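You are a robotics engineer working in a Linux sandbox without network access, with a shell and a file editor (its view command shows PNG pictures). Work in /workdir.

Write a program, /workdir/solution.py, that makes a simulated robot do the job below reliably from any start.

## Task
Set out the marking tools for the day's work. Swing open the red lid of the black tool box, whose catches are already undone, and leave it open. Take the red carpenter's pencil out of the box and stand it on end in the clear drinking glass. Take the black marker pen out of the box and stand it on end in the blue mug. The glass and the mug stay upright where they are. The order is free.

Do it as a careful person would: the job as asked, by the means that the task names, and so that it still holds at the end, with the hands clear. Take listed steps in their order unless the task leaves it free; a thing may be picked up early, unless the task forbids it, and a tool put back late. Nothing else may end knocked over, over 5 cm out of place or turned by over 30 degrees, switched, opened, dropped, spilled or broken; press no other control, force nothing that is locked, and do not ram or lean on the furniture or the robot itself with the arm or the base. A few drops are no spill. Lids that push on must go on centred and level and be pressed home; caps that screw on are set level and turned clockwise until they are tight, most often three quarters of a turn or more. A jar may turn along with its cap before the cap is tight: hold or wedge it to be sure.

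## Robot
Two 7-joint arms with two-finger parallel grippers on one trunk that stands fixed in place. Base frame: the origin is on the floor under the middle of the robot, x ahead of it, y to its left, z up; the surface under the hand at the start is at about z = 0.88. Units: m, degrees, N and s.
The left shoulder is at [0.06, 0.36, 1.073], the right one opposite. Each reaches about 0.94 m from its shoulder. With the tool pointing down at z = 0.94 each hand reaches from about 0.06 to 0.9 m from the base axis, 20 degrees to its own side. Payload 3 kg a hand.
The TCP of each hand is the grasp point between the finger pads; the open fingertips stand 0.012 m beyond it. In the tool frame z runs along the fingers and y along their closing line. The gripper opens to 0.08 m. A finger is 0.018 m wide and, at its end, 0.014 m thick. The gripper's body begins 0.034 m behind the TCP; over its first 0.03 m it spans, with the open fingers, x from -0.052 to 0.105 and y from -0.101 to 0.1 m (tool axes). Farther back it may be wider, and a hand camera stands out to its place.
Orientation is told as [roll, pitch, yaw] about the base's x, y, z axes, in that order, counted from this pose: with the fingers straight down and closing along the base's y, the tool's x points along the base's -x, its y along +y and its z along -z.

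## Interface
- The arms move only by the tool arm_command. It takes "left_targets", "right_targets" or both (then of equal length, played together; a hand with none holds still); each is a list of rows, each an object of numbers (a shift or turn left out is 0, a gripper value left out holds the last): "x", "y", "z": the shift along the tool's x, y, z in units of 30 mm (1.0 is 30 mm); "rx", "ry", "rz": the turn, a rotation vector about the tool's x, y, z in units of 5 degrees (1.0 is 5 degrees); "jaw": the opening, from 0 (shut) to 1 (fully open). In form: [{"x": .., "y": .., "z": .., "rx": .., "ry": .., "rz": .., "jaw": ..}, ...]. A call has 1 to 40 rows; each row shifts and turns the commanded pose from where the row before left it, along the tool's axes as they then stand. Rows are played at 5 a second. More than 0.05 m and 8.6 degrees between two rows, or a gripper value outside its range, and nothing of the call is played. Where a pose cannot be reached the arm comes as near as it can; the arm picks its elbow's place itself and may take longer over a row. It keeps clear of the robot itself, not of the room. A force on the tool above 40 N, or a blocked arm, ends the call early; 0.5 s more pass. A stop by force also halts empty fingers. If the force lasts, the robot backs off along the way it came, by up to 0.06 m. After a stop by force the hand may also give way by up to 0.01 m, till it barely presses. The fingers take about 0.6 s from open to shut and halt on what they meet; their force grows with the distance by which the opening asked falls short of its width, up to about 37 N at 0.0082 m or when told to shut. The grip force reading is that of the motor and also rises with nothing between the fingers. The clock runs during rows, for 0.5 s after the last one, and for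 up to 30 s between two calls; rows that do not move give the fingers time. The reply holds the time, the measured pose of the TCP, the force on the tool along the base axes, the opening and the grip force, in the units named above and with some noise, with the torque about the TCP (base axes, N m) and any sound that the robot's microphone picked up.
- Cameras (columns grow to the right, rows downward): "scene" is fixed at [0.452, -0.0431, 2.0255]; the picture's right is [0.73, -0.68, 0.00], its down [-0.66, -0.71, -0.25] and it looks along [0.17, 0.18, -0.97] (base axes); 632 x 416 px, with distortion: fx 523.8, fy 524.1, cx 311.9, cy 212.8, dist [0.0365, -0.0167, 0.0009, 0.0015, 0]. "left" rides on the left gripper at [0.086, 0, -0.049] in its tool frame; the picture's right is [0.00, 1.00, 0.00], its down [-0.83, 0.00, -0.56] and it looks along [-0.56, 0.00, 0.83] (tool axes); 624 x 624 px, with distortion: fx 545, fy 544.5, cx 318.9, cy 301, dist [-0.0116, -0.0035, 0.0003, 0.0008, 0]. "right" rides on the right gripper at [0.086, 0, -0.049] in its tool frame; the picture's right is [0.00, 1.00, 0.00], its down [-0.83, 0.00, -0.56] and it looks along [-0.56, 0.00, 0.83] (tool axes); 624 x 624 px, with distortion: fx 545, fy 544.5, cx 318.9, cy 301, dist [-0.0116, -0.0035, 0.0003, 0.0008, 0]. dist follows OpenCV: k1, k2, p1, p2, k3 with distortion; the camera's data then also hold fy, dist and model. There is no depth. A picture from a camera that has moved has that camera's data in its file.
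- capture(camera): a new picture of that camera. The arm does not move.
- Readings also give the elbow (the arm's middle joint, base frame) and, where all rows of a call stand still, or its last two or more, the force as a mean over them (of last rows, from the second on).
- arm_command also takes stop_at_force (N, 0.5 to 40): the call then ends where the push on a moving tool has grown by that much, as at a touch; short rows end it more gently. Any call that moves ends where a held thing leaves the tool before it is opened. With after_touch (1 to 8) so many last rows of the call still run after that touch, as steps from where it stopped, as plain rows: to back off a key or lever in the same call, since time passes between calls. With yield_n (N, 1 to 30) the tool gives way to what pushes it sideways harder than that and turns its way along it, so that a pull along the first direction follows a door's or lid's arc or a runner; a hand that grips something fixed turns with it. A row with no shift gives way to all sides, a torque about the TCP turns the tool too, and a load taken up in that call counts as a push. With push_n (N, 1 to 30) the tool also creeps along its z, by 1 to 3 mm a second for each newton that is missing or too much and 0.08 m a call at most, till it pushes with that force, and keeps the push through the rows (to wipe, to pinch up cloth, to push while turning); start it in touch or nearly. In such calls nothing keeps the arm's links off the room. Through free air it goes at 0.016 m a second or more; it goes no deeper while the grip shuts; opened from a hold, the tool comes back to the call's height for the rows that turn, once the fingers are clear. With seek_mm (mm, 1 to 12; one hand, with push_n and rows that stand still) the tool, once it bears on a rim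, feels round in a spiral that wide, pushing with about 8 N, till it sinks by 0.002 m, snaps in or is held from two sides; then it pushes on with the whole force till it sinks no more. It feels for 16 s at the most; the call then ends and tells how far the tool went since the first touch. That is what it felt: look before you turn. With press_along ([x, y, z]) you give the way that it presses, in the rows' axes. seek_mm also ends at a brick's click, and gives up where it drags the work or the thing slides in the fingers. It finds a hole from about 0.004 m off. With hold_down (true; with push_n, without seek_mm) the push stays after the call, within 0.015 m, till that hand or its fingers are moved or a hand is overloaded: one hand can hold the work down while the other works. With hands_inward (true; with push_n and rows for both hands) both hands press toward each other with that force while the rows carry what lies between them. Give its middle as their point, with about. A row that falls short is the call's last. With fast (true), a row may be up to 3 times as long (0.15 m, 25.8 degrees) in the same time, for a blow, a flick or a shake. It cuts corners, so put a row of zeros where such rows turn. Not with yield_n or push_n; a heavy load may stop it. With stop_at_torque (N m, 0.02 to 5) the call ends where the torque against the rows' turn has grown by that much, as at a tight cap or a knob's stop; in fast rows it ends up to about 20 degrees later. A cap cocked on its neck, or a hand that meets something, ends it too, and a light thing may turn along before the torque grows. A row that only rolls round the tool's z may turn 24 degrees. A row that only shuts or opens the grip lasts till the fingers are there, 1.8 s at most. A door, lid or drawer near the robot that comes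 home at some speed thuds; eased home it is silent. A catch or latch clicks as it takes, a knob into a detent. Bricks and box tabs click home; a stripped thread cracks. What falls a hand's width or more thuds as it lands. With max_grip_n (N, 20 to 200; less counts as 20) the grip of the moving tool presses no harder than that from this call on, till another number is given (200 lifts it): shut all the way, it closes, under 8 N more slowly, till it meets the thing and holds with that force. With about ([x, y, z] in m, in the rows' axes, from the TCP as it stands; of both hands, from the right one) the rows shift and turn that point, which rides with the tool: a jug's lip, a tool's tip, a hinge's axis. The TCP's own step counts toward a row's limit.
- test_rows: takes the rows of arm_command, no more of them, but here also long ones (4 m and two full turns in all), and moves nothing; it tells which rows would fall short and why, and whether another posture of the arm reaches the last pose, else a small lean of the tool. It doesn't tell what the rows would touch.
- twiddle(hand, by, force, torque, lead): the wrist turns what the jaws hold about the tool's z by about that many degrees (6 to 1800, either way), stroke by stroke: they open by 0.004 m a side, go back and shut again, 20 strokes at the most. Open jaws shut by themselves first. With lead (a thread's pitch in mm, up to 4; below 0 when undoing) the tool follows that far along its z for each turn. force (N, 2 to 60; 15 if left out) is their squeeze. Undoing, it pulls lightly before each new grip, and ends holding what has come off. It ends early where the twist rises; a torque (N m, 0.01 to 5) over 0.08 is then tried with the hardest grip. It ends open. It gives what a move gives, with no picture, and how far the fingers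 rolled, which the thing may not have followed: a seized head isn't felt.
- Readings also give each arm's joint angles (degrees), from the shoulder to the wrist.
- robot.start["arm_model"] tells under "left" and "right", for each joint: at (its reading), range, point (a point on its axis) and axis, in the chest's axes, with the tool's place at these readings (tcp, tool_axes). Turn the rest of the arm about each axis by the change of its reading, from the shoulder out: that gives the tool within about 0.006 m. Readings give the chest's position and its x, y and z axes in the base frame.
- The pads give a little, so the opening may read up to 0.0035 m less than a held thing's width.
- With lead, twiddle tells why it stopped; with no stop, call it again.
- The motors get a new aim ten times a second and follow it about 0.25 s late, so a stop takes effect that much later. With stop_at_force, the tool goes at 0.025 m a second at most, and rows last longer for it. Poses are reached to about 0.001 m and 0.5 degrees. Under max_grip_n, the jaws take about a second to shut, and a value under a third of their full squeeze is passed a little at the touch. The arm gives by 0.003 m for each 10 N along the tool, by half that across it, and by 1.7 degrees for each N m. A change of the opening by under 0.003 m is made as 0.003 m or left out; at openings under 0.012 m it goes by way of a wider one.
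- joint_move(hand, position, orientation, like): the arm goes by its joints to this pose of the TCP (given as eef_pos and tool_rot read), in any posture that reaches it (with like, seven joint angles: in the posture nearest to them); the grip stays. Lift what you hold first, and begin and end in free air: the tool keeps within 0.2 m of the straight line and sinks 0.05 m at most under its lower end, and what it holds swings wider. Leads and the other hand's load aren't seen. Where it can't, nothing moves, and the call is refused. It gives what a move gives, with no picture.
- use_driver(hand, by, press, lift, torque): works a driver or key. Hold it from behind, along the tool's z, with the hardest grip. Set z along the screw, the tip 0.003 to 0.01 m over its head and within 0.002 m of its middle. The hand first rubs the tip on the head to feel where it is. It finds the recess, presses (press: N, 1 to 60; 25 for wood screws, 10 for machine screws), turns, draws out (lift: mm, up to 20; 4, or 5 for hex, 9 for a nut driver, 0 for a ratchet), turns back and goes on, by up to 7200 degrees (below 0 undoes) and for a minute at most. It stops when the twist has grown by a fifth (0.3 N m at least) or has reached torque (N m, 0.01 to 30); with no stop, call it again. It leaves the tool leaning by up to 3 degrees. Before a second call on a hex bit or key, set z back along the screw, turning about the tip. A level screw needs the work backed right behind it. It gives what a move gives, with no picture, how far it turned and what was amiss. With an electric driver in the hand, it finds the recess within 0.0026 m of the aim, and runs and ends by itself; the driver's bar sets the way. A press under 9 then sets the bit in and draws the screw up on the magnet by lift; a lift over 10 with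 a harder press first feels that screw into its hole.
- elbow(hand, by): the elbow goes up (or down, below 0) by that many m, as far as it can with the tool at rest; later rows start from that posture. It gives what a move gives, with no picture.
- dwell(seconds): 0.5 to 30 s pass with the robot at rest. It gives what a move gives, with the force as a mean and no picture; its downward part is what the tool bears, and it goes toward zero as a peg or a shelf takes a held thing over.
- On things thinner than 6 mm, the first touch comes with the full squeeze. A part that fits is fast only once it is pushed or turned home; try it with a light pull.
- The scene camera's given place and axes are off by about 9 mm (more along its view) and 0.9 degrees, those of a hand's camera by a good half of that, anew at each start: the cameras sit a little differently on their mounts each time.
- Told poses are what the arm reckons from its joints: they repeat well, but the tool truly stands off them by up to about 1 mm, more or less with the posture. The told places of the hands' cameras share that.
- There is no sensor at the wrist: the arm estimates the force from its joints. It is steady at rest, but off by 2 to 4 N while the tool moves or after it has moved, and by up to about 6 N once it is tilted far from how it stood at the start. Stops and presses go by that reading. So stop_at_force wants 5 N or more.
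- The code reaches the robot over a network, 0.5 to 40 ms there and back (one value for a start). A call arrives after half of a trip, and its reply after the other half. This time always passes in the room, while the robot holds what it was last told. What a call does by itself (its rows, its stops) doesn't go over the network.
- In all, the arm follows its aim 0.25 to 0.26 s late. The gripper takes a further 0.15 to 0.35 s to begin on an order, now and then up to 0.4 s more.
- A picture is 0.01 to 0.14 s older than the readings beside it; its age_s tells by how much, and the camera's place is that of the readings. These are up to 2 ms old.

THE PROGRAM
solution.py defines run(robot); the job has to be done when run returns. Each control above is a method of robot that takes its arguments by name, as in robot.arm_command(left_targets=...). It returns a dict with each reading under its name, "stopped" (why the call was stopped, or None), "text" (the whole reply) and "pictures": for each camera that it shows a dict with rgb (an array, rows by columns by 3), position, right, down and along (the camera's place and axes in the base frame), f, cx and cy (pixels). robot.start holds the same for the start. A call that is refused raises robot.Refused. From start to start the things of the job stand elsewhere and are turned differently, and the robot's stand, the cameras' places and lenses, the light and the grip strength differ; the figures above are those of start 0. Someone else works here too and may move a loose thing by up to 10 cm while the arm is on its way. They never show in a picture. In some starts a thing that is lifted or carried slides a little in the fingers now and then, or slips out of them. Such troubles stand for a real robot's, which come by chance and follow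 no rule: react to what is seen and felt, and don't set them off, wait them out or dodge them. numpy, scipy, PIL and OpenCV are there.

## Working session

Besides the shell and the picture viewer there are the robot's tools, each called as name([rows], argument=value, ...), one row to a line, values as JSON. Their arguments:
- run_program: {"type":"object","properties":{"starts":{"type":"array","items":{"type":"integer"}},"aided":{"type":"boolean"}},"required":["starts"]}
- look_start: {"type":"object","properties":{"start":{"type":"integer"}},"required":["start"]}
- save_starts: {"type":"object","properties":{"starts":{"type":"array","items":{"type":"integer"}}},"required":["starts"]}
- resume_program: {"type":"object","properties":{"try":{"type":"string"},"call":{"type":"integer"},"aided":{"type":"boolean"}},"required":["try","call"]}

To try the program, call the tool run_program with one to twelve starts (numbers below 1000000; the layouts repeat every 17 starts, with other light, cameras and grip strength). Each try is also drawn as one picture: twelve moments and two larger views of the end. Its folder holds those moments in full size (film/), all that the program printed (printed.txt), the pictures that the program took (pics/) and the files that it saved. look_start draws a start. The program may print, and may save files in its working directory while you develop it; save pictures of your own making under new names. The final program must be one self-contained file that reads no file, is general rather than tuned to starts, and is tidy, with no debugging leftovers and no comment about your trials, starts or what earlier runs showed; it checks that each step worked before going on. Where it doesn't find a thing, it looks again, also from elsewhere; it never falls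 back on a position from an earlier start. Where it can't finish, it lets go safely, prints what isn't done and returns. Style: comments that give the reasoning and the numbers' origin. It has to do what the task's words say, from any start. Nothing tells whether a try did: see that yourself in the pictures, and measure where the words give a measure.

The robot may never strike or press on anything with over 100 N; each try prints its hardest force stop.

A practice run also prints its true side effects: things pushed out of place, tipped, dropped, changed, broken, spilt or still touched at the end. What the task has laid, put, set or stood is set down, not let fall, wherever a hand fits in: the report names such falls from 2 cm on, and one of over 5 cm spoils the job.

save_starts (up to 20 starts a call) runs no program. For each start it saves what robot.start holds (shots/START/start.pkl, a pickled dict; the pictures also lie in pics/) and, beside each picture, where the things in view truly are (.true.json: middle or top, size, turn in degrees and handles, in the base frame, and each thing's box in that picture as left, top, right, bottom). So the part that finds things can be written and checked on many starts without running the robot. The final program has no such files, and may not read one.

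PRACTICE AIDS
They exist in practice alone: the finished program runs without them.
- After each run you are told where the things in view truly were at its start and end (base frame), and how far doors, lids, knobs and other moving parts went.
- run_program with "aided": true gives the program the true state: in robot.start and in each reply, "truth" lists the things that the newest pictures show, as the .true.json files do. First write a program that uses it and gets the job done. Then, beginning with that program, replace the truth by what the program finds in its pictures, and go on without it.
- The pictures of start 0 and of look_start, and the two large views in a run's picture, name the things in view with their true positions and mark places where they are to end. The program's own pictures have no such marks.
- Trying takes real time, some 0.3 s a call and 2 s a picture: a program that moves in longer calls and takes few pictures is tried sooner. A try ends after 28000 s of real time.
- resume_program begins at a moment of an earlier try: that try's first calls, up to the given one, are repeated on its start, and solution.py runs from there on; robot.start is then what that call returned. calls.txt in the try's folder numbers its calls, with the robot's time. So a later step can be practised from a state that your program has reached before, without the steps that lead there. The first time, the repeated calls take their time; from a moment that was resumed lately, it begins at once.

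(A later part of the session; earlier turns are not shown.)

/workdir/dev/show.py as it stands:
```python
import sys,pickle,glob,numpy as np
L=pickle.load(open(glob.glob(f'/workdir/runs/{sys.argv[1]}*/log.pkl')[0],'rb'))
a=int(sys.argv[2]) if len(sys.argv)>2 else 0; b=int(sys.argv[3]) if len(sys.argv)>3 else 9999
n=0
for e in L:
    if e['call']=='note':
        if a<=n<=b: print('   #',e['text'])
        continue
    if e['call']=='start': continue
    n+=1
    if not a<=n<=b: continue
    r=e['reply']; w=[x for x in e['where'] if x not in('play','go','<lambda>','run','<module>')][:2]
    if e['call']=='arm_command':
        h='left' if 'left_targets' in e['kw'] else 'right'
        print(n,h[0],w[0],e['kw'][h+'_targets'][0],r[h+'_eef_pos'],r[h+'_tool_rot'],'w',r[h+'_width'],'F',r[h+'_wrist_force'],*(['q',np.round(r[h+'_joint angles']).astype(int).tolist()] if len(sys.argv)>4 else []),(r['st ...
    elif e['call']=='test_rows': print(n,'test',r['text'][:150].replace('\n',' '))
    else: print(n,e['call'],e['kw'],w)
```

```bash
cd /workdir/dev; python3 show.py 012_start21 59 80 q | cut -c1-170; python3 show.py 012_start29 59 80 q| cut -c1-170;  python3 show.py 012_start26 19 30 q| cut -c1-170
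```

```text
59 r stand 10 [0.7646, -0.1732, 1.1335] [1.7, -0.1, 10.0] w 0.0112 F [-0.7, 2.6, 0.1] q [29, 38, -25, 57, 17, 88, -2] 
60 capture {'camera': 'left'} ['look', '_run_code']
61 l park 2 [0.5296, 0.3598, 1.3298] [-0.3, 40.2, 179.8] w 0.036 F [0.7, 0.0, -2.4] q [-117, 53, 142, 126, -53, 65, -144] 
62 capture {'camera': 'right'} ['look', '_run_code']
63 r park 33 [0.5289, -0.3593, 1.3285] [-0.1, 40.0, 179.3] w 0.0112 F [0.7, -0.6, -1.3] q [40, -43, -28, 129, -34, 53, -155] 
64 l look_into_box 12 [0.693, 0.0744, 1.2298] [0.4, 39.8, -180.0] w 0.036 F [1.1, 0.0, -1.9] q [-92, -12, 114, 102, -8, 36, -149] 
65 capture {'camera': 'left'} ['look', 'look_into_box']
   # marker [0.7332 0.2208 0.89  ] -19. 0.2904
66 l park 13 [0.5311, 0.3603, 1.3309] [0.1, 39.8, 179.8] w 0.036 F [1.7, 0.0, -1.6] q [-115, 54, 141, 126, -54, 67, -144] 
67 r search 1 [0.53, -0.3601, 1.3309] [-0.2, 40.0, -179.9] w 0.0112 F [-1.2, -0.8, -0.6] q [41, -43, -29, 128, -34, 53, -156] 
68 capture {'camera': 'right'} ['look', 'search']
69 r search 1 [0.5298, -0.3604, 1.3293] [0.5, 40.0, -179.4] w 0.0112 F [-0.4, -1.7, -1.1] q [41, -43, -28, 128, -34, 53, -156] 
70 l pick 30 [0.7413, -0.1598, 1.1637] [-0.3, 36.5, 179.8] w 0.036 F [1.6, 0.7, -2.1] q [-125, -59, 137, 32, 14, 66, -142] 
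71 capture {'camera': 'left'} ['look', '_run_code']
72 l park 21 [0.7396, -0.1582, 1.1718] [-0.1, 36.2, 179.9] w 0.036 F [0.3, 0.4, -2.8] q [-128, -61, 139, 24, 14, 70, -142] 
59 r stand 6 [0.7481, -0.0114, 1.1353] [5.5, -6.3, 47.5] w 0.0111 F [-1.6, -0.4, 1.3] q [28, 56, -14, 24, 20, 97, -24] 
60 capture {'camera': 'left'} ['look', '_run_code']
61 l park 2 [0.5293, 0.361, 1.3304] [0.2, 39.9, 179.9] w 0.0361 F [1.0, 2.6, -1.8] q [-17, -37, 12, 130, 14, 47, -190] 
62 capture {'camera': 'right'} ['look', '_run_code']
63 r park 27 [0.7473, -0.0114, 1.1388] [5.5, -6.4, 47.5] w 0.0111 F [-1.9, -2.0, 1.3] q [29, 54, -14, 26, 19, 96, -24] 
19 l open_lid 8 [0.5827, 0.1815, 1.1804] [-0.1, 45.1, -178.8] w 0.0516 F [0.2, 0.0, -0.3] q [-4, -20, 22, 139, -23, 19, -140] 
20 capture {'camera': 'left'} ['look', 'open_lid']
   # lid [0.7347 0.0544 0.8148] 0.8665
21 l open_lid 9 [0.5737, 0.1644, 1.0134] [0.3, 68.0, -179.3] w 0.0516 F [-0.4, -1.3, -1.4] q [1, -3, 23, 141, -136, 32, -29] 
22 capture {'camera': 'left'} ['look', 'open_lid']
   # lid [0.732  0.0587 0.5738] 0.9338
23 l open_lid 9 [0.6107, 0.1691, 1.0127] [0.2, 67.9, -179.4] w 0.0516 F [-0.6, -0.8, -1.7] q [0, 2, 21, 135, -138, 31, -30] 
24 l grip 1 [0.6109, 0.1679, 1.0132] [-0.2, 67.9, -179.7] w 0.0318 F [-0.5, -3.8, -1.7] q [0, 2, 21, 135, -138, 31, -30] 
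25 l open_lid 14 [0.6531, 0.171, 1.1378] [-0.5, 72.2, -179.9] w 0.0321 F [0.0, -4.2, -3.2] q [-2, -4, 19, 125, -128, 21, -44] 
26 l open_lid 14 [0.7608, 0.1705, 1.217] [-0.4, 75.9, 179.9] w 0.0318 F [0.3, -6.5, -4.1] q [-3, 10, 17, 102, -117, 16, -62] 
27 l open_lid 14 [0.889, 0.1751, 1.2202] [0.0, 79.8, -179.2] w 0.0318 F [-3.2, -3.9, -4.5] q [-1, 34, 16, 70, -110, 15, -76] 
28 l grip 1 [0.8888, 0.1752, 1.2202] [-0.1, 79.8, -179.3] w 0.0519 F [0.5, -2.4, -1.9] q [-1, 34, 16, 70, -110, 15, -76] 
29 l open_lid 3 [0.821, 0.1743, 1.2325] [2.3, 80.1, -176.4] w 0.0519 F [1.9, -3.0, -3.6] q [-1, 20, 15, 88, -119, 17, -62] 
30 l look_into_box 7 [0.6465, 0.078, 1.2295] [0.2, 40.1, -179.7] w 0.0519 F [0.4, 0.3, -1.0] q [2, -2, 26, 111, -28, 38, -135] 
```

```bash
cd /workdir; ls; wc -l src/*.py dev/*.py; cat src/p1_model.py
```

```text
dev
pics
runs
shots
solution.py
src
start0
view
  113 src/p1_model.py
  180 src/p2_vision.py
  116 src/p3_arm.py
  259 src/p4_job.py
   50 dev/base.py
    6 dev/data.py
   43 dev/devcal.py
   15 dev/e1.py
   27 dev/e2.py
   30 dev/e3.py
   44 dev/e4.py
   54 dev/e5.py
   24 dev/e6.py
   31 dev/kin.py
   44 dev/lib.py
    9 dev/mont.py
   35 dev/rep.py
   17 dev/show.py
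   18 dev/t1.py
    9 dev/t10.py
   15 dev/t2.py
   15 dev/t3.py
   32 dev/t4.py
   22 dev/t5.py
   16 dev/t6.py
   16 dev/t7.py
   37 dev/t8.py
   13 dev/t9.py
   92 dev/v1.py
   19 dev/vis.py
   30 dev/wrap.py
 1431 total
"""Sets out the marking tools: opens the tool box, stands the marker in the mug and the pencil in the glass."""
import itertools
from collections import namedtuple

import cv2
import numpy as np
from scipy.optimize import minimize
from scipy.spatial.transform import Rotation

# ---------------------------------------------------------------- sizes (m, degrees, N)

X, Y, UP = np.eye(3)
BENCH = 0.88

BOX_HALF = np.array([0.104, 0.2])
BOX_WALL, BOX_FLOOR, BOX_RIM = 0.005, 0.004, 0.123
HINGE = np.array([0.106, 0.0, 0.124])
LID_HEIGHT, LID_CORNER, LID_FILLET, LID_OPEN = 0.046, 0.014, 0.008, 105.0
KEEPER, KEEPER_WIDTH = np.array([-0.115, 0.112, 0.129]), 0.032

Pen = namedtuple('Pen', 'name colour length width height')
Cup = namedtuple('Cup', 'name colour radius floor rim')
MARKER = Pen('marker', 'dark', 0.12, 0.012, 0.012)
PENCIL = Pen('pencil', 'red', 0.15, 0.014, 0.008)
MUG = Cup('mug', 'blue', 0.038, BENCH + 0.008, BENCH + 0.095)
GLASS = Cup('glass', 'dark', 0.0385, BENCH + 0.013, BENCH + 0.092)

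JAW_SPAN, FINGER_HALF, FINGERTIP = 0.08, 0.009, 0.012
PAD_EDGE, PAD_TIP = 0.0083, 0.0095
SHOULDER = np.array([0.06, 0.36])
TOUCH, GUARD = 6, 12

Pose = namedtuple('Pose', 'p R')
Bar = namedtuple('Bar', 'centre heading')


class Failed(Exception):
    """A step didn't work; the message says what was seen or felt."""


# ---------------------------------------------------------------- geometry

def about(axis, degrees):
    return Rotation.from_rotvec(np.multiply(axis, degrees), degrees=True).as_matrix()


def level(heading):
    """The level unit vector with this heading."""
    return about(UP, heading)[:, 0]


def tool(pitch, heading=0.0, roll=0.0):
    """Tool axes with the camera toward `heading` and the fingers `pitch` below level on that side."""
    return about(UP, heading) @ about(X, roll) @ about(Y, pitch - 90) @ np.diag([1.0, -1.0, -1.0])


def span(half, step):
    n = round(half / step)
    return np.arange(-n, n + 1) * step


class Box:
    """The tool box's place. Its frame lies on the bench under its middle, x from the catches to the hinge."""

    def __init__(self, x, y, yaw):
        self.place = np.array([x, y, yaw])
        self.origin, self.yaw, self.axes = np.array([x, y, BENCH]), yaw, about(UP, yaw)

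    def world(self, points):
        return np.asarray(points) @ self.axes.T + self.origin

    def local(self, points):
        return (points - self.origin) @ self.axes

    def covers(self, points, margin=0.0):
        """Whether points lie within the box's plan, grown by a margin."""
        q = self.local(points)
        return (np.abs(q[..., 0]) < BOX_HALF[0] + margin) & (np.abs(q[..., 1]) < BOX_HALF[1] + margin)

    def on_lid(self, points, angle):
        """Where points of the shut lid are once it has swung by this angle."""
        return self.world((np.asarray(points) - HINGE) @ about(Y, angle).T + HINGE)


def rounded_outline(inset, height):
    """Points round the box's plan, whose corners are rounded."""
    rays = np.array([level(a)[:2] for a in np.arange(7.5, 360, 15)])
    plan = np.sign(rays) * (BOX_HALF - LID_CORNER) + rays * (LID_CORNER - inset)
    return np.column_stack([plan, np.full(len(plan), height)])


LID_SHAPE = np.vstack([rounded_outline(0, HINGE[2])] + [
    rounded_outline(LID_FILLET * (1 - np.cos(a)), HINGE[2] + LID_HEIGHT - LID_FILLET * (1 - np.sin(a)))
    for a in np.radians([0, 30, 60, 90])])
BODY_SHAPE = np.vstack([rounded_outline(0, 0), rounded_outline(0, BOX_RIM)])


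def block(xs, ys, zs):
    """Points that fill a block, at most 0.015 apart."""
    axes = [np.linspace(a, b, int(abs(b - a) / 0.015) + 2) for a, b in (xs, ys, zs)]
    return np.array(list(itertools.product(*axes)))


def finger_points(opening, side):
    tip = block((-FINGER_HALF, FINGER_HALF), (0, 0.014), (-0.008, FINGERTIP))
    root = block((-0.011, 0.011), (0, 0.028), (-0.034, -0.02))
    return (np.vstack([tip, root]) + opening / 2 * Y) * [1, side, 1]


HAND_BODY = np.vstack([block((-0.032, 0.032), (-0.101, 0.101), (-0.125, -0.034)),
                       block((-0.052, 0.105), (-0.03, 0.03), (-0.08, -0.034))])
```

```bash
cd /workdir; cat src/p2_vision.py
```

```text
# ---------------------------------------------------------------- seeing

class View:
    """A picture, read at points of the room."""

    def __init__(self, picture, shift=0.0):
        self.picture = picture
        self.origin = picture['position'] + shift
        self.axes = np.column_stack([picture[k] for k in ('right', 'down', 'along')])
        r, g, b = cv2.split(cv2.GaussianBlur(picture['rgb'].astype(np.float32), (0, 0), 0.7))
        self.layers = {
            'red': np.clip(np.minimum(r - g, r - 2 * g + b) / (r + 20) / 0.4, 0, 1),
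            'blue': np.clip((b - r) / (b + 20), -0.1, 1),
            'dark': -np.log(r + 10),
            'white': np.log(b + 10)}

    def hide(self, points):
        """Marks what lies behind these points' hull as unseen."""
        hull = cv2.convexHull(self.pixels(points).astype(np.int32))
        for layer in self.layers.values():
            cv2.fillConvexPoly(layer, hull, np.nan)

    def pixels(self, points):
        p = self.picture
        q = (points - self.origin) @ self.axes
        depth = np.maximum(q[..., 2], 1e-3)
        x, y = q[..., 0] / depth, q[..., 1] / depth
        k1, k2, p1, p2, k3 = p.get('dist', np.zeros(5))
        s = np.minimum(x * x + y * y, 1.0)
        k = 1 + s * (k1 + s * (k2 + s * k3))
        u = p['cx'] + p['f'] * (x * k + 2 * p1 * x * y + p2 * (s + 2 * x * x))
        v = p['cy'] + p.get('fy', p['f']) * (y * k + 2 * p2 * x * y + p1 * (s + 2 * y * y))
        return np.stack([u, v], -1).astype(np.float32)

    def read(self, colour, points):
        return sample(self.layers[colour], self.pixels(points))


def sample(layer, pixels):
    """The layer's values at these pixels; NaN stands for unseen."""
    rows = pixels.reshape(len(pixels), -1, 2).astype(np.float32)
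    return cv2.remap(layer, rows, None, cv2.INTER_LINEAR, borderValue=np.nan).reshape(pixels.shape[:-1])


def grid(centre, a, b, half_a, half_b, step):
    return centre + span(half_a, step)[:, None, None] * a + span(half_b, step)[None, :, None] * b


def best(scores):
    at = np.unravel_index(np.argmax(scores), scores.shape)
    return float(scores[at]), at


def camera_shift(picture, pose):
    """How far a hand camera sits from its told place (tool axes), and how well that fits."""
    view, step = View(picture), 0.0001
    tip = pose.p + pose.R @ [FINGER_HALF, 0, PAD_TIP]
    points = grid(tip, -pose.R[:, 2], pose.R[:, 1], 0.028, 0.03, step)
    edges = np.nan_to_num(np.gradient(cv2.GaussianBlur(view.read('white', points), (0, 0), 1.5), axis=1))
    back, aside = np.meshgrid(np.arange(-40, 101) * step, np.abs(np.arange(-110, 111)) * step, indexing='ij')
    fits = []
    for scale in np.arange(0.8, 1.25, 0.003):
        white = np.clip(back / step + 0.5, 0, 1) * np.clip((aside - PAD_EDGE * scale) / step + 0.5, 0, 1)
        pattern = np.gradient(cv2.GaussianBlur(white.astype(np.float32), (0, 0), 2.5), axis=1)
        score, (i, j) = best(cv2.matchTemplate(edges, pattern, cv2.TM_CCORR_NORMED))
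        fits.append((score, tip - (points[i + 40, j + 110] - view.origin) / scale))
    score, origin = max(fits, key=lambda fit: fit[0])
    return pose.R.T @ (origin - view.origin), score


def outline_contrast(view, layer, points, gap):
    """Inside less outside of the layer, `gap` pixels to either side, all round the points' outline."""
    hull = cv2.convexHull(view.pixels(points))[:, 0].astype(float)
    sides = np.roll(hull, -1, axis=0) - hull
    lengths = np.hypot(*sides.T)
    ends = np.cumsum(lengths)
    way = np.linspace(0, ends[-1], 1000, endpoint=False)
    k = np.searchsorted(ends, way, 'right')
    along = sides[k] / lengths[k, None]
    on, out = hull[k] + along * (way - ends[k] + lengths[k])[:, None], along[:, ::-1] * [1, -1]
    return np.clip(sample(layer, on - gap * out) - sample(layer, on + gap * out), -1, 1)


def fit_box(view, box, colour, shape):
    """Moves the box till the shape's outline lies on the colour's edge, from coarse to fine."""
    layer, units = view.layers[colour], np.array([0.001, 0.001, 0.3])
    seen = np.isfinite(layer).astype(np.float32)
    for blur in (12, 4, 1.2):
        soft = cv2.GaussianBlur(np.nan_to_num(layer), (0, 0), blur) / (cv2.GaussianBlur(seen, (0, 0), blur) + 1e-6)
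        soft[seen == 0] = np.nan

        def misfit(step):
            contrast = outline_contrast(view, soft, Box(*box.place + step * units).world(shape), blur)
            return 1e-3 * np.sum((step / blur) ** 2) - np.nansum(contrast) / max(np.isfinite(contrast).sum(), 50)

        simplex = np.vstack([np.zeros(3), np.eye(3) * blur])
        step = minimize(misfit, simplex[0], method='Nelder-Mead',
                        options={'initial_simplex': simplex, 'xatol': 0.05, 'fatol': 1e-3}).x
        box = Box(*box.place + step * units)
    contrast = outline_contrast(view, layer, box.world(shape), 4)
    return box, np.sum(contrast > 0.3) / max(np.isfinite(contrast).sum(), 50)


def find_lid(view):
    """The box under the place that best holds a lid-sized patch of red, and the share of red there."""
    step, fits = 0.005, []
    size = tuple(round(2 * half / step) for half in BOX_HALF[::-1])
    for yaw in range(-40, 41, 5):
        points = grid(np.array([0.7, 0, BENCH + HINGE[2] + LID_HEIGHT]), level(yaw), level(yaw + 90), 0.45, 0.7, step)
        score, at = best(cv2.blur(np.nan_to_num(view.read('red', points)), size))
        fits.append((score, Box(*points[at][:2], yaw)))
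    score, box = max(fits, key=lambda fit: fit[0])
    return box, score


def ring_scores(view, cup, centres):
    """How much of the cup's rim shows round each of these points, from -1 to 1."""
    total = 0
    for angle in range(0, 360, 10):
        inside, on, outside = (view.read(cup.colour, centres + (cup.radius + d) * level(angle))
                               for d in (-0.004, 0, 0.004))
        if cup is MUG:
            ridge = (on - inside) / 0.1
        else:
            ridge = (on - np.maximum(inside, outside)) / 0.3
        total = total + np.clip(np.nan_to_num(ridge), -1, 1)
    return total / 36


def find_ring(view, cup, near, half):
    """The middle of the cup's rim within `half` of a point, and its score."""
    middle = np.array([near[0], near[1], cup.rim])
    for reach, step in ((half, 0.002), (0.003, 0.0005)):
        centres = grid(middle, X, Y, reach, reach, step)
        score, at = best(cv2.GaussianBlur(ring_scores(view, cup, centres), (0, 0), 0.001 / step))
        middle = centres[at]
    return middle, float(ring_scores(view, cup, middle[None])[0])


def bar_scores(image, pen, step):
    """How well a pen that lies along the image's first axis shows round each point, 1 at best."""
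    image = cv2.GaussianBlur(image, (1, 5), 2)

    def beside(side, distances):
        return [np.roll(image, side * round((pen.width / 2 + d) / step), 1) for d in distances]

    scores, away = 0, round((pen.length / 2 + 0.012) / step)
    for side in (1, -1):
        flank = np.maximum.reduce(beside(side, (-0.002, -0.001, 0)))
        ground = np.minimum.reduce(beside(side, (0.002, 0.004, 0.007)))
        edge = np.clip(np.nan_to_num(flank - ground) / 0.3, -0.5, 1)
        body, beyond = (cv2.blur(edge, (1, round(length / step) | 1)) for length in (pen.length, 0.02))
        beyond = cv2.dilate(beyond, np.ones((1, round(0.016 / step) | 1), np.uint8))
        scores = scores + body - np.clip(np.maximum(np.roll(beyond, away, 0), np.roll(beyond, -away, 0)), 0, 1)
    return scores / 2


def find_bar(view, pen, box, in_box, near, reach):
    """The pen lying on the box's floor, or else on the bench, within reach of a point, and its score."""
    def search(centre, headings, reach, step):
        fits = []
        for heading in headings:
            points = grid(centre, level(heading), level(heading + 90), reach + pen.length / 2 + 0.025, reach + 0.015, step)
            at_rim = view.origin + (points - view.origin) * (BENCH + BOX_RIM - view.origin[2]) / (centre - view.origin)[2]
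            margin = -0.008 if in_box else 0.008
            image = np.where(box.covers(at_rim, margin) == in_box, view.read(pen.colour, points), np.float32('nan'))
            scores = cv2.GaussianBlur(bar_scores(image, pen, step), (0, 0), 0.001 / step)
            possible = np.linalg.norm(points - centre, axis=-1) < reach
            for end in (-0.5, 0.5):
                possible &= box.covers(points + end * pen.length * level(heading)) == in_box
            score, at = best(np.where(possible, scores, -1))
            fits.append((score, Bar(points[at], heading)))
        return max(fits, key=lambda fit: fit[0])

    height = BENCH + BOX_FLOOR * in_box + pen.height / 2
    _, bar = search(np.array([near[0], near[1], height]), np.arange(-90, 90, 3.0), reach, 0.001)
    score, bar = search(bar.centre, bar.heading + span(3, 0.5), 0.008, 0.0005)
    return bar, score
```

```bash
cd /workdir; cat src/p3_arm.py; cat src/p4_job.py
```

```text
# ---------------------------------------------------------------- moving

class Arm:
    """One arm with its gripper and camera. `readings` is the newest reply, shared by both arms."""

    def __init__(self, robot, name, readings):
        self.robot, self.name, self.readings = robot, name, readings
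        self.side = 1 if name == 'left' else -1
        self.camera_shift = np.zeros(3)

    @property
    def pose(self):
        turn = Rotation.from_euler('xyz', self.readings[f'{self.name}_tool_rot'], degrees=True).as_matrix()
        return Pose(np.array(self.readings[f'{self.name}_eef_pos']), turn @ np.diag([-1.0, 1.0, -1.0]))

    @property
    def width(self):
        return self.readings[f'{self.name}_width']

    def bearing(self, point):
        """The heading from the shoulder to a point."""
        return np.degrees(np.arctan2(point[1] - self.side * SHOULDER[1], point[0] - SHOULDER[0]))

    def lean_and_heading(self, R):
        """Tool axes as a lean from straight down (rotation vector) and the camera's heading."""
        axis = np.cross(-UP, R[:, 2])
        lean = axis / (np.linalg.norm(axis) + 1e-12) * np.degrees(np.arccos(np.clip(-R[2, 2], -1, 1)))
        x = about(lean, -1) @ R[:, 0]
        heading = self.side * np.degrees(np.arctan2(x[1], x[0]))
        return np.append(lean, self.side * ((heading + 80) % 360 - 80))

    def rows(self, poses, step, turn):
        rows, here = [], self.pose
        for start, goal in zip([here, *poses], poses):
            first = self.lean_and_heading(start.R)
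            way, swing = goal.p - start.p, self.lean_and_heading(goal.R) - first
            count = int(max(np.linalg.norm(way) / step, (np.linalg.norm(swing[:3]) + abs(swing[3])) / turn)) + 1
            for share in np.arange(1, count + 1) / count:
                *lean, heading = first + share * swing
                there = Pose(start.p + share * way, about(lean, 1) @ tool(90, heading))
                shift = here.R.T @ (there.p - here.p) / 0.03
                twist = Rotation.from_matrix(here.R.T @ there.R).as_rotvec(degrees=True) / 5
                rows.append(dict(zip(('x', 'y', 'z', 'rx', 'ry', 'rz'), map(float, (*shift, *twist)))))
                here = there
        return rows

    def play(self, rows, **options):
        """Plays the rows and gives the reason if they were stopped."""
        for first in range(0, len(rows), 40):
            reply = self.robot.arm_command(**{f'{self.name}_targets': rows[first:first + 40]}, **options)
            self.readings.update(reply)
            if reply['stopped']:
                return reply['stopped']
        return None

    def go(self, *poses, step=0.03, **options):
        """Goes through the poses in straight lines, and fails unless it arrives."""
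        stopped = self.play(self.rows(poses, step, 7), **options)
        if stopped:
            raise Failed(f'the {self.name} arm was {stopped}')
        off = Rotation.from_matrix(self.pose.R.T @ poses[-1].R).magnitude()
        if np.linalg.norm(self.pose.p - poses[-1].p) > 0.008 or np.degrees(off) > 4:
            raise Failed(f'the {self.name} arm fell short of its pose')

    def shifted(self, way):
        return Pose(self.pose.p + way, self.pose.R)

    def feel(self, way):
        """Creeps along this way till it touches something; tells whether it did."""
        return bool(self.play(self.rows([self.shifted(way)], 0.002, 7), stop_at_force=TOUCH))

    def reaches(self, *poses):
        reply = self.robot.test_rows(**{f'{self.name}_targets': self.rows(poses, 0.1, 30)})
        return 'every row is in reach' in reply['text']

    def grip(self, opening, force=200):
        self.play([{'jaw': opening / JAW_SPAN}], max_grip_n=force)

    def holds(self):
        return 0.004 < self.width < 0.018

    def look(self):
        picture = self.robot.capture(camera=self.name)['pictures'][self.name]
        p, R = self.pose
        view = View(picture, R @ self.camera_shift)
        for side in (1, -1):
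            view.hide(p + finger_points(self.width, side) @ R.T)
        return view

    def calibrate(self):
        self.grip(0)
        picture = self.robot.capture(camera=self.name)['pictures'][self.name]
        shift, score = camera_shift(picture, self.pose)
        if score > 0.8:
            self.camera_shift = shift
        return score > 0.8

    def lookout(self, out=SHOULDER[1]):
        """A high pose from which the camera looks down on the bench, this far out to the arm's side."""
        return Pose(np.array([0.53, self.side * out, BENCH + 0.45]), tool(50))

    def unwind(self):
        """Goes to the lookout by the joints, into a posture with the elbow up and every joint far from its ends."""
        p, R = self.lookout()
        angles = Rotation.from_matrix(R @ np.diag([-1.0, 1.0, -1.0])).as_euler('xyz', degrees=True)
        try:
            self.readings.update(self.robot.joint_move(hand=self.name, position=p.tolist(), orientation=angles.tolist(),
                                                       like=[0, -20, 0, 120, 0, 50, -170]))
        except self.robot.Refused:
            self.park()

    def park(self):
        rise = max(BENCH + 0.3 - self.pose.p[2], 0)
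        self.go(self.shifted(rise * UP), self.lookout())


# ---------------------------------------------------------------- the job

Grasp = namedtuple('Grasp', 'pose opening')


class Job:
    def __init__(self, robot):
        readings = dict(robot.start)
        self.robot = robot
        self.arms = {arm.side: arm for arm in (Arm(robot, name, readings) for name in ('left', 'right'))}
        self.box = None
        self.cups = {}

    def scene(self):
        return View(self.robot.capture(camera='scene')['pictures']['scene'])

    def search(self, find, what, first=1):
        """Looks over the bench from one place after another till `find` gives something."""
        for out, side in itertools.product((SHOULDER[1], 0.12, 0.58), (first, -first)):
            arm = self.arms[side]
            arm.go(arm.lookout(out))
            found = find(arm.look())
            arm.go(arm.lookout())
            if found is not None:
                return found
        raise Failed(f'the {what} is nowhere to be seen')

    def get_ready(self):
        for arm in self.arms.values():
            arm.unwind()
        for arm in self.arms.values():
            for out in (SHOULDER[1], 0.12, 0.58):
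                arm.go(arm.lookout(out))
                if arm.calibrate():
                    break
            arm.park()

    def locate_cup(self, cup, first=1):
        def find(view):
            centre, score = find_ring(view, cup, view.origin, 0.32)
            return centre if score > 0.6 else None

        self.cups[cup] = self.search(find, cup.name, first)

    def locate_box(self):
        def find(view):
            box, share = find_lid(view)
            return fit_box(view, box, 'red', LID_SHAPE)[0] if share > 0.7 else None

        self.box = find(self.scene()) or self.search(find, 'shut lid')

    # ---- the lid

    def keeper_pose(self, arm, angle, off=0.0):
        R = self.box.axes @ tool(22 - 12 * angle / LID_OPEN)
        return Pose(self.box.on_lid(KEEPER * [1, arm.side, 1] - off * X, angle) - R @ [-0.002, 0, 0.006], R)

    def open_lid(self):
        self.locate_box()

        def merit(arm):
            cups = [self.box.local(c) - KEEPER * [1, arm.side, 1] for c in self.cups.values()]
            room = min([np.hypot(max(c[0], 0), c[1]) for c in cups] + [0.15])
            return room, arm.side * self.box.origin[1]

        arm = max(self.arms.values(), key=merit)
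        arm.grip(0.052)
        arm.go(Pose(self.box.world([-0.15, arm.side * 0.13, 0.3]), self.box.axes @ tool(45)))
        self.box, share = fit_box(arm.look(), self.box, 'red', LID_SHAPE)
        note('lid', self.box.place, share)
        if share < 0.6:
            raise Failed("the lid's outline isn't where it was seen from afar")
        arm.go(self.keeper_pose(arm, 0, 0.04), step=0.02, stop_at_force=GUARD)
        self.box, share = fit_box(arm.look(), self.box, 'red', LID_SHAPE)
        note('lid', self.box.place, share)
        if share < 0.6:
            raise Failed("the lid's edge isn't in front of the fingers")
        arm.go(self.keeper_pose(arm, 0, 0.015), self.keeper_pose(arm, 0), step=0.005, stop_at_force=GUARD)
        arm.grip(0, force=20)
        for first in range(0, 105, 35):
            if abs(arm.width - KEEPER_WIDTH) > 0.005:
                raise Failed("the fingers don't hold the keeper")
            arm.go(*[self.keeper_pose(arm, min(a, LID_OPEN - 1)) for a in np.arange(first + 2.5, first + 36, 2.5)])
        arm.grip(0.052)
        arm.go(arm.shifted(-0.07 * arm.pose.R[:, 2]))
        view = self.look_into_box(arm)
        arm.park()
        if not self.lid_is_open(view):
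            raise Failed("the lid didn't stay open")

    def look_into_box(self, arm):
        arm.go(Pose(self.box.world([-0.085, arm.side * 0.02, 0.35]), self.box.axes @ tool(50)))
        return arm.look()

    def lid_is_open(self, view):
        sheet = grid(HINGE * [0, 0, 1], X, Y, 0.08, 0.17, 0.01)
        shut, swung = (np.nanmean(view.read('red', self.box.on_lid(sheet, angle))) for angle in (0, LID_OPEN))
        note('lid red', shut, swung)
        return shut < 0.25 and swung > 0.5

    # ---- picking

    def locate_pen(self, pen, arm):
        bar, score = find_bar(self.look_into_box(arm), pen, self.box, True, self.box.origin, 0.21)
        note(pen.name, bar.centre, bar.heading, score)
        if score > 0.55:
            return bar
        arm.park()

        def find(view):
            for in_box in (False, True):
                bar, score = find_bar(view, pen, self.box, in_box, view.origin + 0.06 * X, 0.3)
                if score > 0.55:
                    return bar
            return None

        return self.search(find, pen.name, -arm.side)

    def room_for(self, points, in_box):
        """How far these points of a hand keep from the box and the cups."""
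        q = self.box.local(points)
        low = q[q[:, 2] < BOX_RIM + 0.005]
        if in_box:
            return np.min(BOX_HALF - BOX_WALL - np.abs(low[:, :2]))
        rooms = [np.max(np.abs(low[:, :2]) - BOX_HALF, axis=1).min()]
        for cup, centre in self.cups.items():
            rooms.append(np.linalg.norm((points - centre)[points[:, 2] < cup.rim + 0.01, :2], axis=1).min() - 0.08)
        return min(rooms)

    def plan_grasp(self, arm, pen, bar):
        in_box = self.box.covers(bar.centre)
        floor, opening, options = bar.centre[2] - pen.height / 2, 0.04, []
        hand = np.vstack([HAND_BODY, finger_points(opening, 1), finger_points(opening, -1)])
        for flip, pitch, slide in itertools.product((0, 180), (90, 80), span(0.04, 0.004)):
            heading = bar.heading + flip
            if (arm.side * (heading - arm.bearing(bar.centre)) + 20) % 360 > 240:
                continue
            R = tool(pitch, heading)
            p = bar.centre + slide * level(heading)
            p[2] = floor - (hand @ R.T)[:, 2].min()
            room = self.room_for(p + hand @ R.T, in_box)
            tail = pen.length / 2 + slide
            if room > 0.004 and tail > 0.05:
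                options.append((abs(slide) + 2 * max(0.062 - tail, 0) - 4 * min(room, 0.01) + 0.001 * (90 - pitch),
                                Grasp(Pose(p, R), opening)))
        tried = set()
        for _, grasp in sorted(options, key=lambda option: option[0]):
            key = grasp.pose.R.round(2).tobytes()
            if key not in tried and arm.reaches(self.above(grasp.pose), grasp.pose):
                return grasp
            tried.add(key)
        raise Failed(f'the {arm.name} hand has no room to take the {pen.name}')

    def above(self, pose):
        return Pose(np.array([*pose.p[:2], BENCH + BOX_RIM + 0.035]), pose.R)

    def pick(self, arm, pen, bar):
        """Takes the lying pen across its length; gives its rear end and direction in tool axes."""
        arm.go(Pose(np.array([bar.centre[0] - 0.045, bar.centre[1], BENCH + 0.2]), tool(56)))
        bar, score = find_bar(arm.look(), pen, self.box, self.box.covers(bar.centre), bar.centre, 0.12)
        note('near', bar.centre, bar.heading, score)
        if score < 0.55:
            raise Failed(f'the {pen.name} is no longer under the hand')
        grasp = self.plan_grasp(arm, pen, bar)
        note('grasp', self.box.local(grasp.pose.p), grasp.pose.R[:, 2])
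        arm.grip(grasp.opening)
        arm.go(self.above(grasp.pose))
        arm.go(Pose(grasp.pose.p + 0.014 * UP, grasp.pose.R), step=0.01, stop_at_force=GUARD)
        arm.look()
        arm.feel(-0.02 * UP)
        note('floor', arm.pose.p[2] - grasp.pose.p[2])
        arm.go(arm.shifted(0.001 * UP))
        arm.grip(0)
        p, R = arm.pose
        arm.look()
        arm.go(self.above(arm.pose), step=0.015)
        if not arm.holds():
            raise Failed(f"the fingers didn't get the {pen.name}")
        back = -np.sign(R[:, 0] @ level(bar.heading)) * level(bar.heading)
        return R.T @ (bar.centre + pen.length / 2 * back - p) * [1, 0, 1], R.T @ back * [1, 0, 1]

    # ---- handing over and standing

    def hand_over(self, giver, taker, pen, end, back):
        s = giver.side
        p = self.box.world([-0.06, s * 0.02 - self.box.origin[1] / 2, 0.25])
        giver.go(Pose(p + 0.02 * UP, giver.pose.R), Pose(p, tool(135, s * 90)), step=0.02)
        giver.look()
        p, R = giver.pose
        end, back = p + R @ end, R @ back / np.linalg.norm(back)
        R = np.column_stack([X, np.cross(-back, X), -back])
        R = Rotation.from_matrix(R).as_matrix()
        taker.grip(0.03)
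        taker.go(Pose(end + 0.12 * back, R), Pose(end + 0.04 * back, R))
        taker.look()
        taker.go(Pose(end - OVERLAP * back, R), step=0.005, stop_at_force=GUARD)
        taker.grip(0)
        if not taker.holds():
            raise Failed(f"the {taker.name} hand didn't get the {pen.name}")
        giver.grip(0.036)
        giver.go(giver.shifted(-0.06 * giver.pose.R[:, 2]), step=0.02)
        giver.look()
        giver.park()

    def stand(self, arm, pen, cup):
        def held(foot, R):
            return Pose(foot - (pen.length - OVERLAP) * R[:, 2], R)

        centre = self.cups[cup]
        heading = arm.bearing(centre) + 180
        upright = tool(90, heading)
        high = BENCH + BOX_RIM + 0.03
        arm.go(held(np.array([*arm.pose.p[:2], high]), upright), held(np.array([*centre[:2], high]), upright), step=0.02)
        for foot_z in (cup.rim + 0.015, cup.floor + 0.02):
            centre, score = find_ring(arm.look(), cup, centre, 0.14)
            note(cup.name, centre, score)
            if score < 0.5:
                raise Failed(f'the {cup.name} is no longer under the hand')
            self.cups[cup] = centre
            arm.go(Pose(np.array([*centre[:2], arm.pose.p[2]]), upright))
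            arm.go(held(np.array([*centre[:2], foot_z]), upright), step=0.01, stop_at_force=GUARD)
        arm.look()
        touched = arm.feel(-0.035 * UP)
        note('stood', touched, arm.pose.p[2] - (pen.length - OVERLAP) - cup.floor)
        arm.go(arm.shifted(0.001 * UP))
        arm.grip(0.03)
        arm.go(arm.shifted(0.1 * UP), step=0.01)
        arm.look()
        arm.park()
        arm.look()

    def set_out(self, pen, cup):
        taker = self.arms[1 if self.cups[cup][1] > self.box.origin[1] else -1]
        giver = self.arms[-taker.side]
        bar = self.locate_pen(pen, giver)
        end, back = self.pick(giver, pen, bar)
        self.hand_over(giver, taker, pen, end, back)
        self.stand(taker, pen, cup)


OVERLAP, LEAN = 0.014, 10


def run(robot):
    job = Job(robot)
    job.get_ready()
    job.locate_cup(GLASS, 1)
    job.locate_cup(MUG, -1)
    job.open_lid()
    for pen, cup in ((MARKER, MUG), (PENCIL, GLASS)):
        for attempt in range(3):
            try:
                job.set_out(pen, cup)
                break
            except Failed as why:
                print(why)
                for arm in job.arms.values():
                    arm.look()
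                    arm.park()
```

```bash
cd /workdir; cat dev/wrap.py dev/build.sh dev/lib.py dev/rep.py dev/show.py dev/kin.py
```

```text
# ================= development wrapper (not part of the solution)
import pickle, traceback, inspect
_LOG = []
_NOTES = []
def note(*a):
    s = ' '.join(np.array2string(np.asarray(x), precision=4, suppress_small=True) if not isinstance(x, str) else x for x in a)
    _LOG.append(dict(call='note', text=s))
class _Spy:
    def __init__(self, robot):
        self._r = robot; self.Refused = robot.Refused
        self.start = {k: v for k, v in robot.start.items() if k != 'truth'}
        _LOG.append(dict(call='start', reply={k: v for k, v in robot.start.items() if k != 'pictures'}))
    def __getattr__(self, name):
        def f(**kw):
            rep = getattr(self._r, name)(**kw)
            where = [fr.function for fr in inspect.stack(0)[1:8]]
            _LOG.append(dict(call=name, where=where, kw={k: (v if not k.endswith('targets') else (len(v), v[0].get('jaw'))) for k, v in kw.items()},
                             reply={k: v for k, v in rep.items() if k != 'pictures'}))
            return {k: v for k, v in rep.items() if k != 'truth'}
        return f
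_run = run
def run(robot):
    try:
        _run(_Spy(robot))
    except Exception:
        print(traceback.format_exc()[-600:])
    finally:
        pickle.dump(_LOG, open('log.pkl', 'wb'))
#!/bin/bash
cd /workdir; cat src/p*.py > solution.py; [ "$1" = final ] || cat dev/wrap.py $1 >> solution.py; python3 -m py_compile solution.py && rm -rf __pycache__ && wc -l solution.py
import sys,types,glob,pickle,time,numpy as np,cv2
src=''.join(open(f).read() for f in sorted(glob.glob('/workdir/src/p*.py')))
sol=types.ModuleType('sol'); sys.modules['sol']=sol; exec(compile(src,'sol','exec'),sol.__dict__)
from sol import *
from data import surveys
from base import rpy_to_R
np.set_printoptions(precision=1,suppress=True,linewidth=220)
def tr(e,n):
    for t in e['truth']:
        if t['name']==n: return t
def cuptruth(e,cup):
    t=tr(e,'mug' if cup is MUG else 'tumbler')
    if t is None: return None
    c=np.array([*t['centre'][:2],cup.rim])
    return c-0.019*level(t['yaw']) if cup is MUG else c
def pose(e): h=e['cam']; return Pose(np.array(e['state'][h+'_eef_pos']),rpy_to_R(e['state'][h+'_tool_rot']))
_sh=pickle.load(open('/workdir/dev/shift.pkl','rb'))
def view(k,e):
    if e['cam']=='scene': return View(e['pic'])
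    return View(e['pic'],pose(e).R@_sh[k,e['cam']])
import json
def runlog(tag):
    d=glob.glob(f'/workdir/runs/{tag}*')[0]; L=pickle.load(open(d+'/log.pkl','rb'))
    files=[f for f in sorted(glob.glob(d+'/pics/*.png')) if not f.split('/')[-1].startswith('000_')]
    from vis import load
    state={}; shots=[]; shift={}; known={}
    for e in L:
        if e['call']=='note': continue
        r=e['reply']
        for t in r.get('truth',[]): known[t['name']]=t
        if e['call']=='capture':
            f=files[len(shots)]; cam=e['kw']['camera']; assert f.endswith(cam+'.png'),(f,cam)
            shots.append(dict(file=f,cam=cam,where=e['where'],state=dict(state),truth=r.get('truth',[]),known=dict(known),load=(lambda f=f: load(f))))
        else: state.update(r)
    for s in shots:
        if 'calibrate' in s['where']: shift[s['cam']]=camera_shift(s['load'](),pose(s))[0]
        s['shift']=shift.get(s['cam'],np.zeros(3))
    return L,shots
def sview(s,hide=True):
    if s['cam']=='scene': return View(s['load']())
    p,R=pose(s); v=View(s['load'](),R@s['shift'])
    if hide:
        for side in(1,-1): v.hide(p+finger_points(s['state'][s['cam']+'_width'],side)@R.T)
    return v
import sys,pickle,glob,re,numpy as np
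from base import rpy_to_R
np.set_printoptions(precision=1,suppress=True,linewidth=220)
N={'marker pen':'M','carpenter pencil':'P','mug':'mug','tumbler':'glass','tool box':'box'}
for d in sorted(glob.glob(f'/workdir/runs/{sys.argv[1]}*'),key=lambda s:(s.split('/')[-1][:3],int(s.split('start')[-1]))):
    L=pickle.load(open(d+'/log.pkl','rb')); last={}; st={}; rel={}; n=0; out=[]; box=None
    for e in L:
        if e['call']=='note':
            if len(sys.argv)>2 and re.match(sys.argv[2],e['text']): out.append('#'+re.sub(r'\s+',' ',e['text']))
            continue
        r=e['reply']; n+=e['call']!='start'; st.update({k:v for k,v in r.items() if k!='truth'})
        w=([x for x in e.get('where',[]) if x not in('play','go','<lambda>','run','<module>','grip','feel','look')]+[''])[0]
        if r.get('stopped') and not ('feel' in e['where'] and 'as was asked' in r['stopped']): out.append(f'\n    {n} {w} STOP {r["stopped"][:110]}')
        for t in r.get('truth',[]):
            if t['name']=='tool box lid' and box is None: box=np.array(t['pivot'])-[.106,0,.124]
            if t['name'] not in N: continue
            k=N[t['name']]; c=np.array(t['centre']); held=None
            if k in 'MP':
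                for h in('left','right'):
                    q=rpy_to_R(st[h+'_tool_rot']).T@(c-st[h+'_eef_pos'])
                    if .004<st[h+'_width']<.018 and np.linalg.norm(q)<.09:
                        held=h
                        if (k,h) in rel and np.linalg.norm(q-rel[k,h])>.002: out.append(f'\n    {n} {w} SLIDE {k} {h} {rel[k,h]*1e3}->{q*1e3} tilt {t["tilt"]}')
                        rel[k,h]=q
                    else: rel.pop((k,h),None)
            if k in last and not held and np.linalg.norm(c-last[k]['centre'])>.006 and not (k in'MP' and w=='stand' and c[2]>.93):
                out.append(f'\n    {n} {w} MOVE {k} {(np.array(last[k]["centre"])-box)*1e3}->{(c-box)*1e3} yaw {last[k]["yaw"]}->{t["yaw"]} tilt {t["tilt"]}')
            last[k]=t
    fin=[]
    for k,cup in(('M','mug'),('P','glass')):
        if k in last and cup in last:
            c=np.array(last[cup]['centre']); a=np.radians(last[cup]['yaw'])
            if cup=='mug': c=c-.019*np.array([np.cos(a),np.sin(a),0])
            fin.append(f'{k} off {np.linalg.norm((last[k]["centre"]-c)[:2])*1e3:.0f} z {last[k]["foot_top_z"]} tilt {last[k]["tilt"]}')
    print(d.split('/')[-1],*fin,*out)
import sys,pickle,glob,numpy as np
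L=pickle.load(open(glob.glob(f'/workdir/runs/{sys.argv[1]}*/log.pkl')[0],'rb'))
a=int(sys.argv[2]) if len(sys.argv)>2 else 0; b=int(sys.argv[3]) if len(sys.argv)>3 else 9999
n=0
for e in L:
    if e['call']=='note':
        if a<=n<=b: print('   #',e['text'])
        continue
    if e['call']=='start': continue
    n+=1
    if not a<=n<=b: continue
    r=e['reply']; w=[x for x in e['where'] if x not in('play','go','<lambda>','run','<module>')][:2]
    if e['call']=='arm_command':
        h='left' if 'left_targets' in e['kw'] else 'right'
        print(n,h[0],w[0],e['kw'][h+'_targets'][0],r[h+'_eef_pos'],r[h+'_tool_rot'],'w',r[h+'_width'],'F',r[h+'_wrist_force'],*(['q',np.round(r[h+'_joint angles']).astype(int).tolist()] if len(sys.argv)>4 else []),(r['stopped'] or '')[:90])
    elif e['call']=='test_rows': print(n,'test',r['text'][:150].replace('\n',' '))
    else: print(n,e['call'],e['kw'],w)
import numpy as np
from scipy.spatial.transform import Rotation as Rot
def rod(a,t):
    K=np.array([[0,-a[2],a[1]],[a[2],0,-a[0]],[-a[1],a[0],0]]); return np.eye(3)+np.sin(t)*K+(1-np.cos(t))*K@K
class Kin:
    def __init__(s,start,h):
        m=start['arm_model'][h]; c=np.array(start['chest position'])
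        s.at=np.radians(m['at']); s.lim=np.radians(m['range']); s.pt=np.array(m['point'])+c; s.ax=np.array(m['axis']); s.ax/=np.linalg.norm(s.ax,axis=1,keepdims=True)
        s.tcp=np.array(m['tcp'])+c; s.R=np.array(m['tool_axes']).T
    def fk(s,q):
        R=np.eye(3);t=np.zeros(3);P=[];A=[]
        for i in range(7):
            p=R@s.pt[i]+t;a=R@s.ax[i];P.append(p);A.append(a)
            D=rod(a,q[i]-s.at[i]);R=D@R;t=D@(t-p)+p
        return R@s.tcp+t,R@s.R,np.array(P),np.array(A)
    def ik(s,p,R,q0,it=100,margin=np.radians(3)):
        q=np.array(q0,float)
        for _ in range(it):
            x,X,P,A=s.fk(q)
            e=np.r_[p-x,0.3*Rot.from_matrix(R@X.T).as_rotvec()]
            if np.linalg.norm(e)<2e-4: return q,True
            J=np.vstack([np.cross(A,x-P).T,0.3*A.T])
            free=np.ones(7,bool)
            for _ in range(3):
                Jf=J*free; d=Jf.T@np.linalg.solve(Jf@Jf.T+1e-4*np.eye(6),e)
                d*=min(1,0.3/np.abs(d).max())
                bad=((q+d<s.lim[:,0]+margin)&(d<0)|(q+d>s.lim[:,1]-margin)&(d>0))&free
                if not bad.any():break
                free&=~bad
            q=np.clip(q+d,s.lim[:,0]+margin,s.lim[:,1]-margin)
        return q,False
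```

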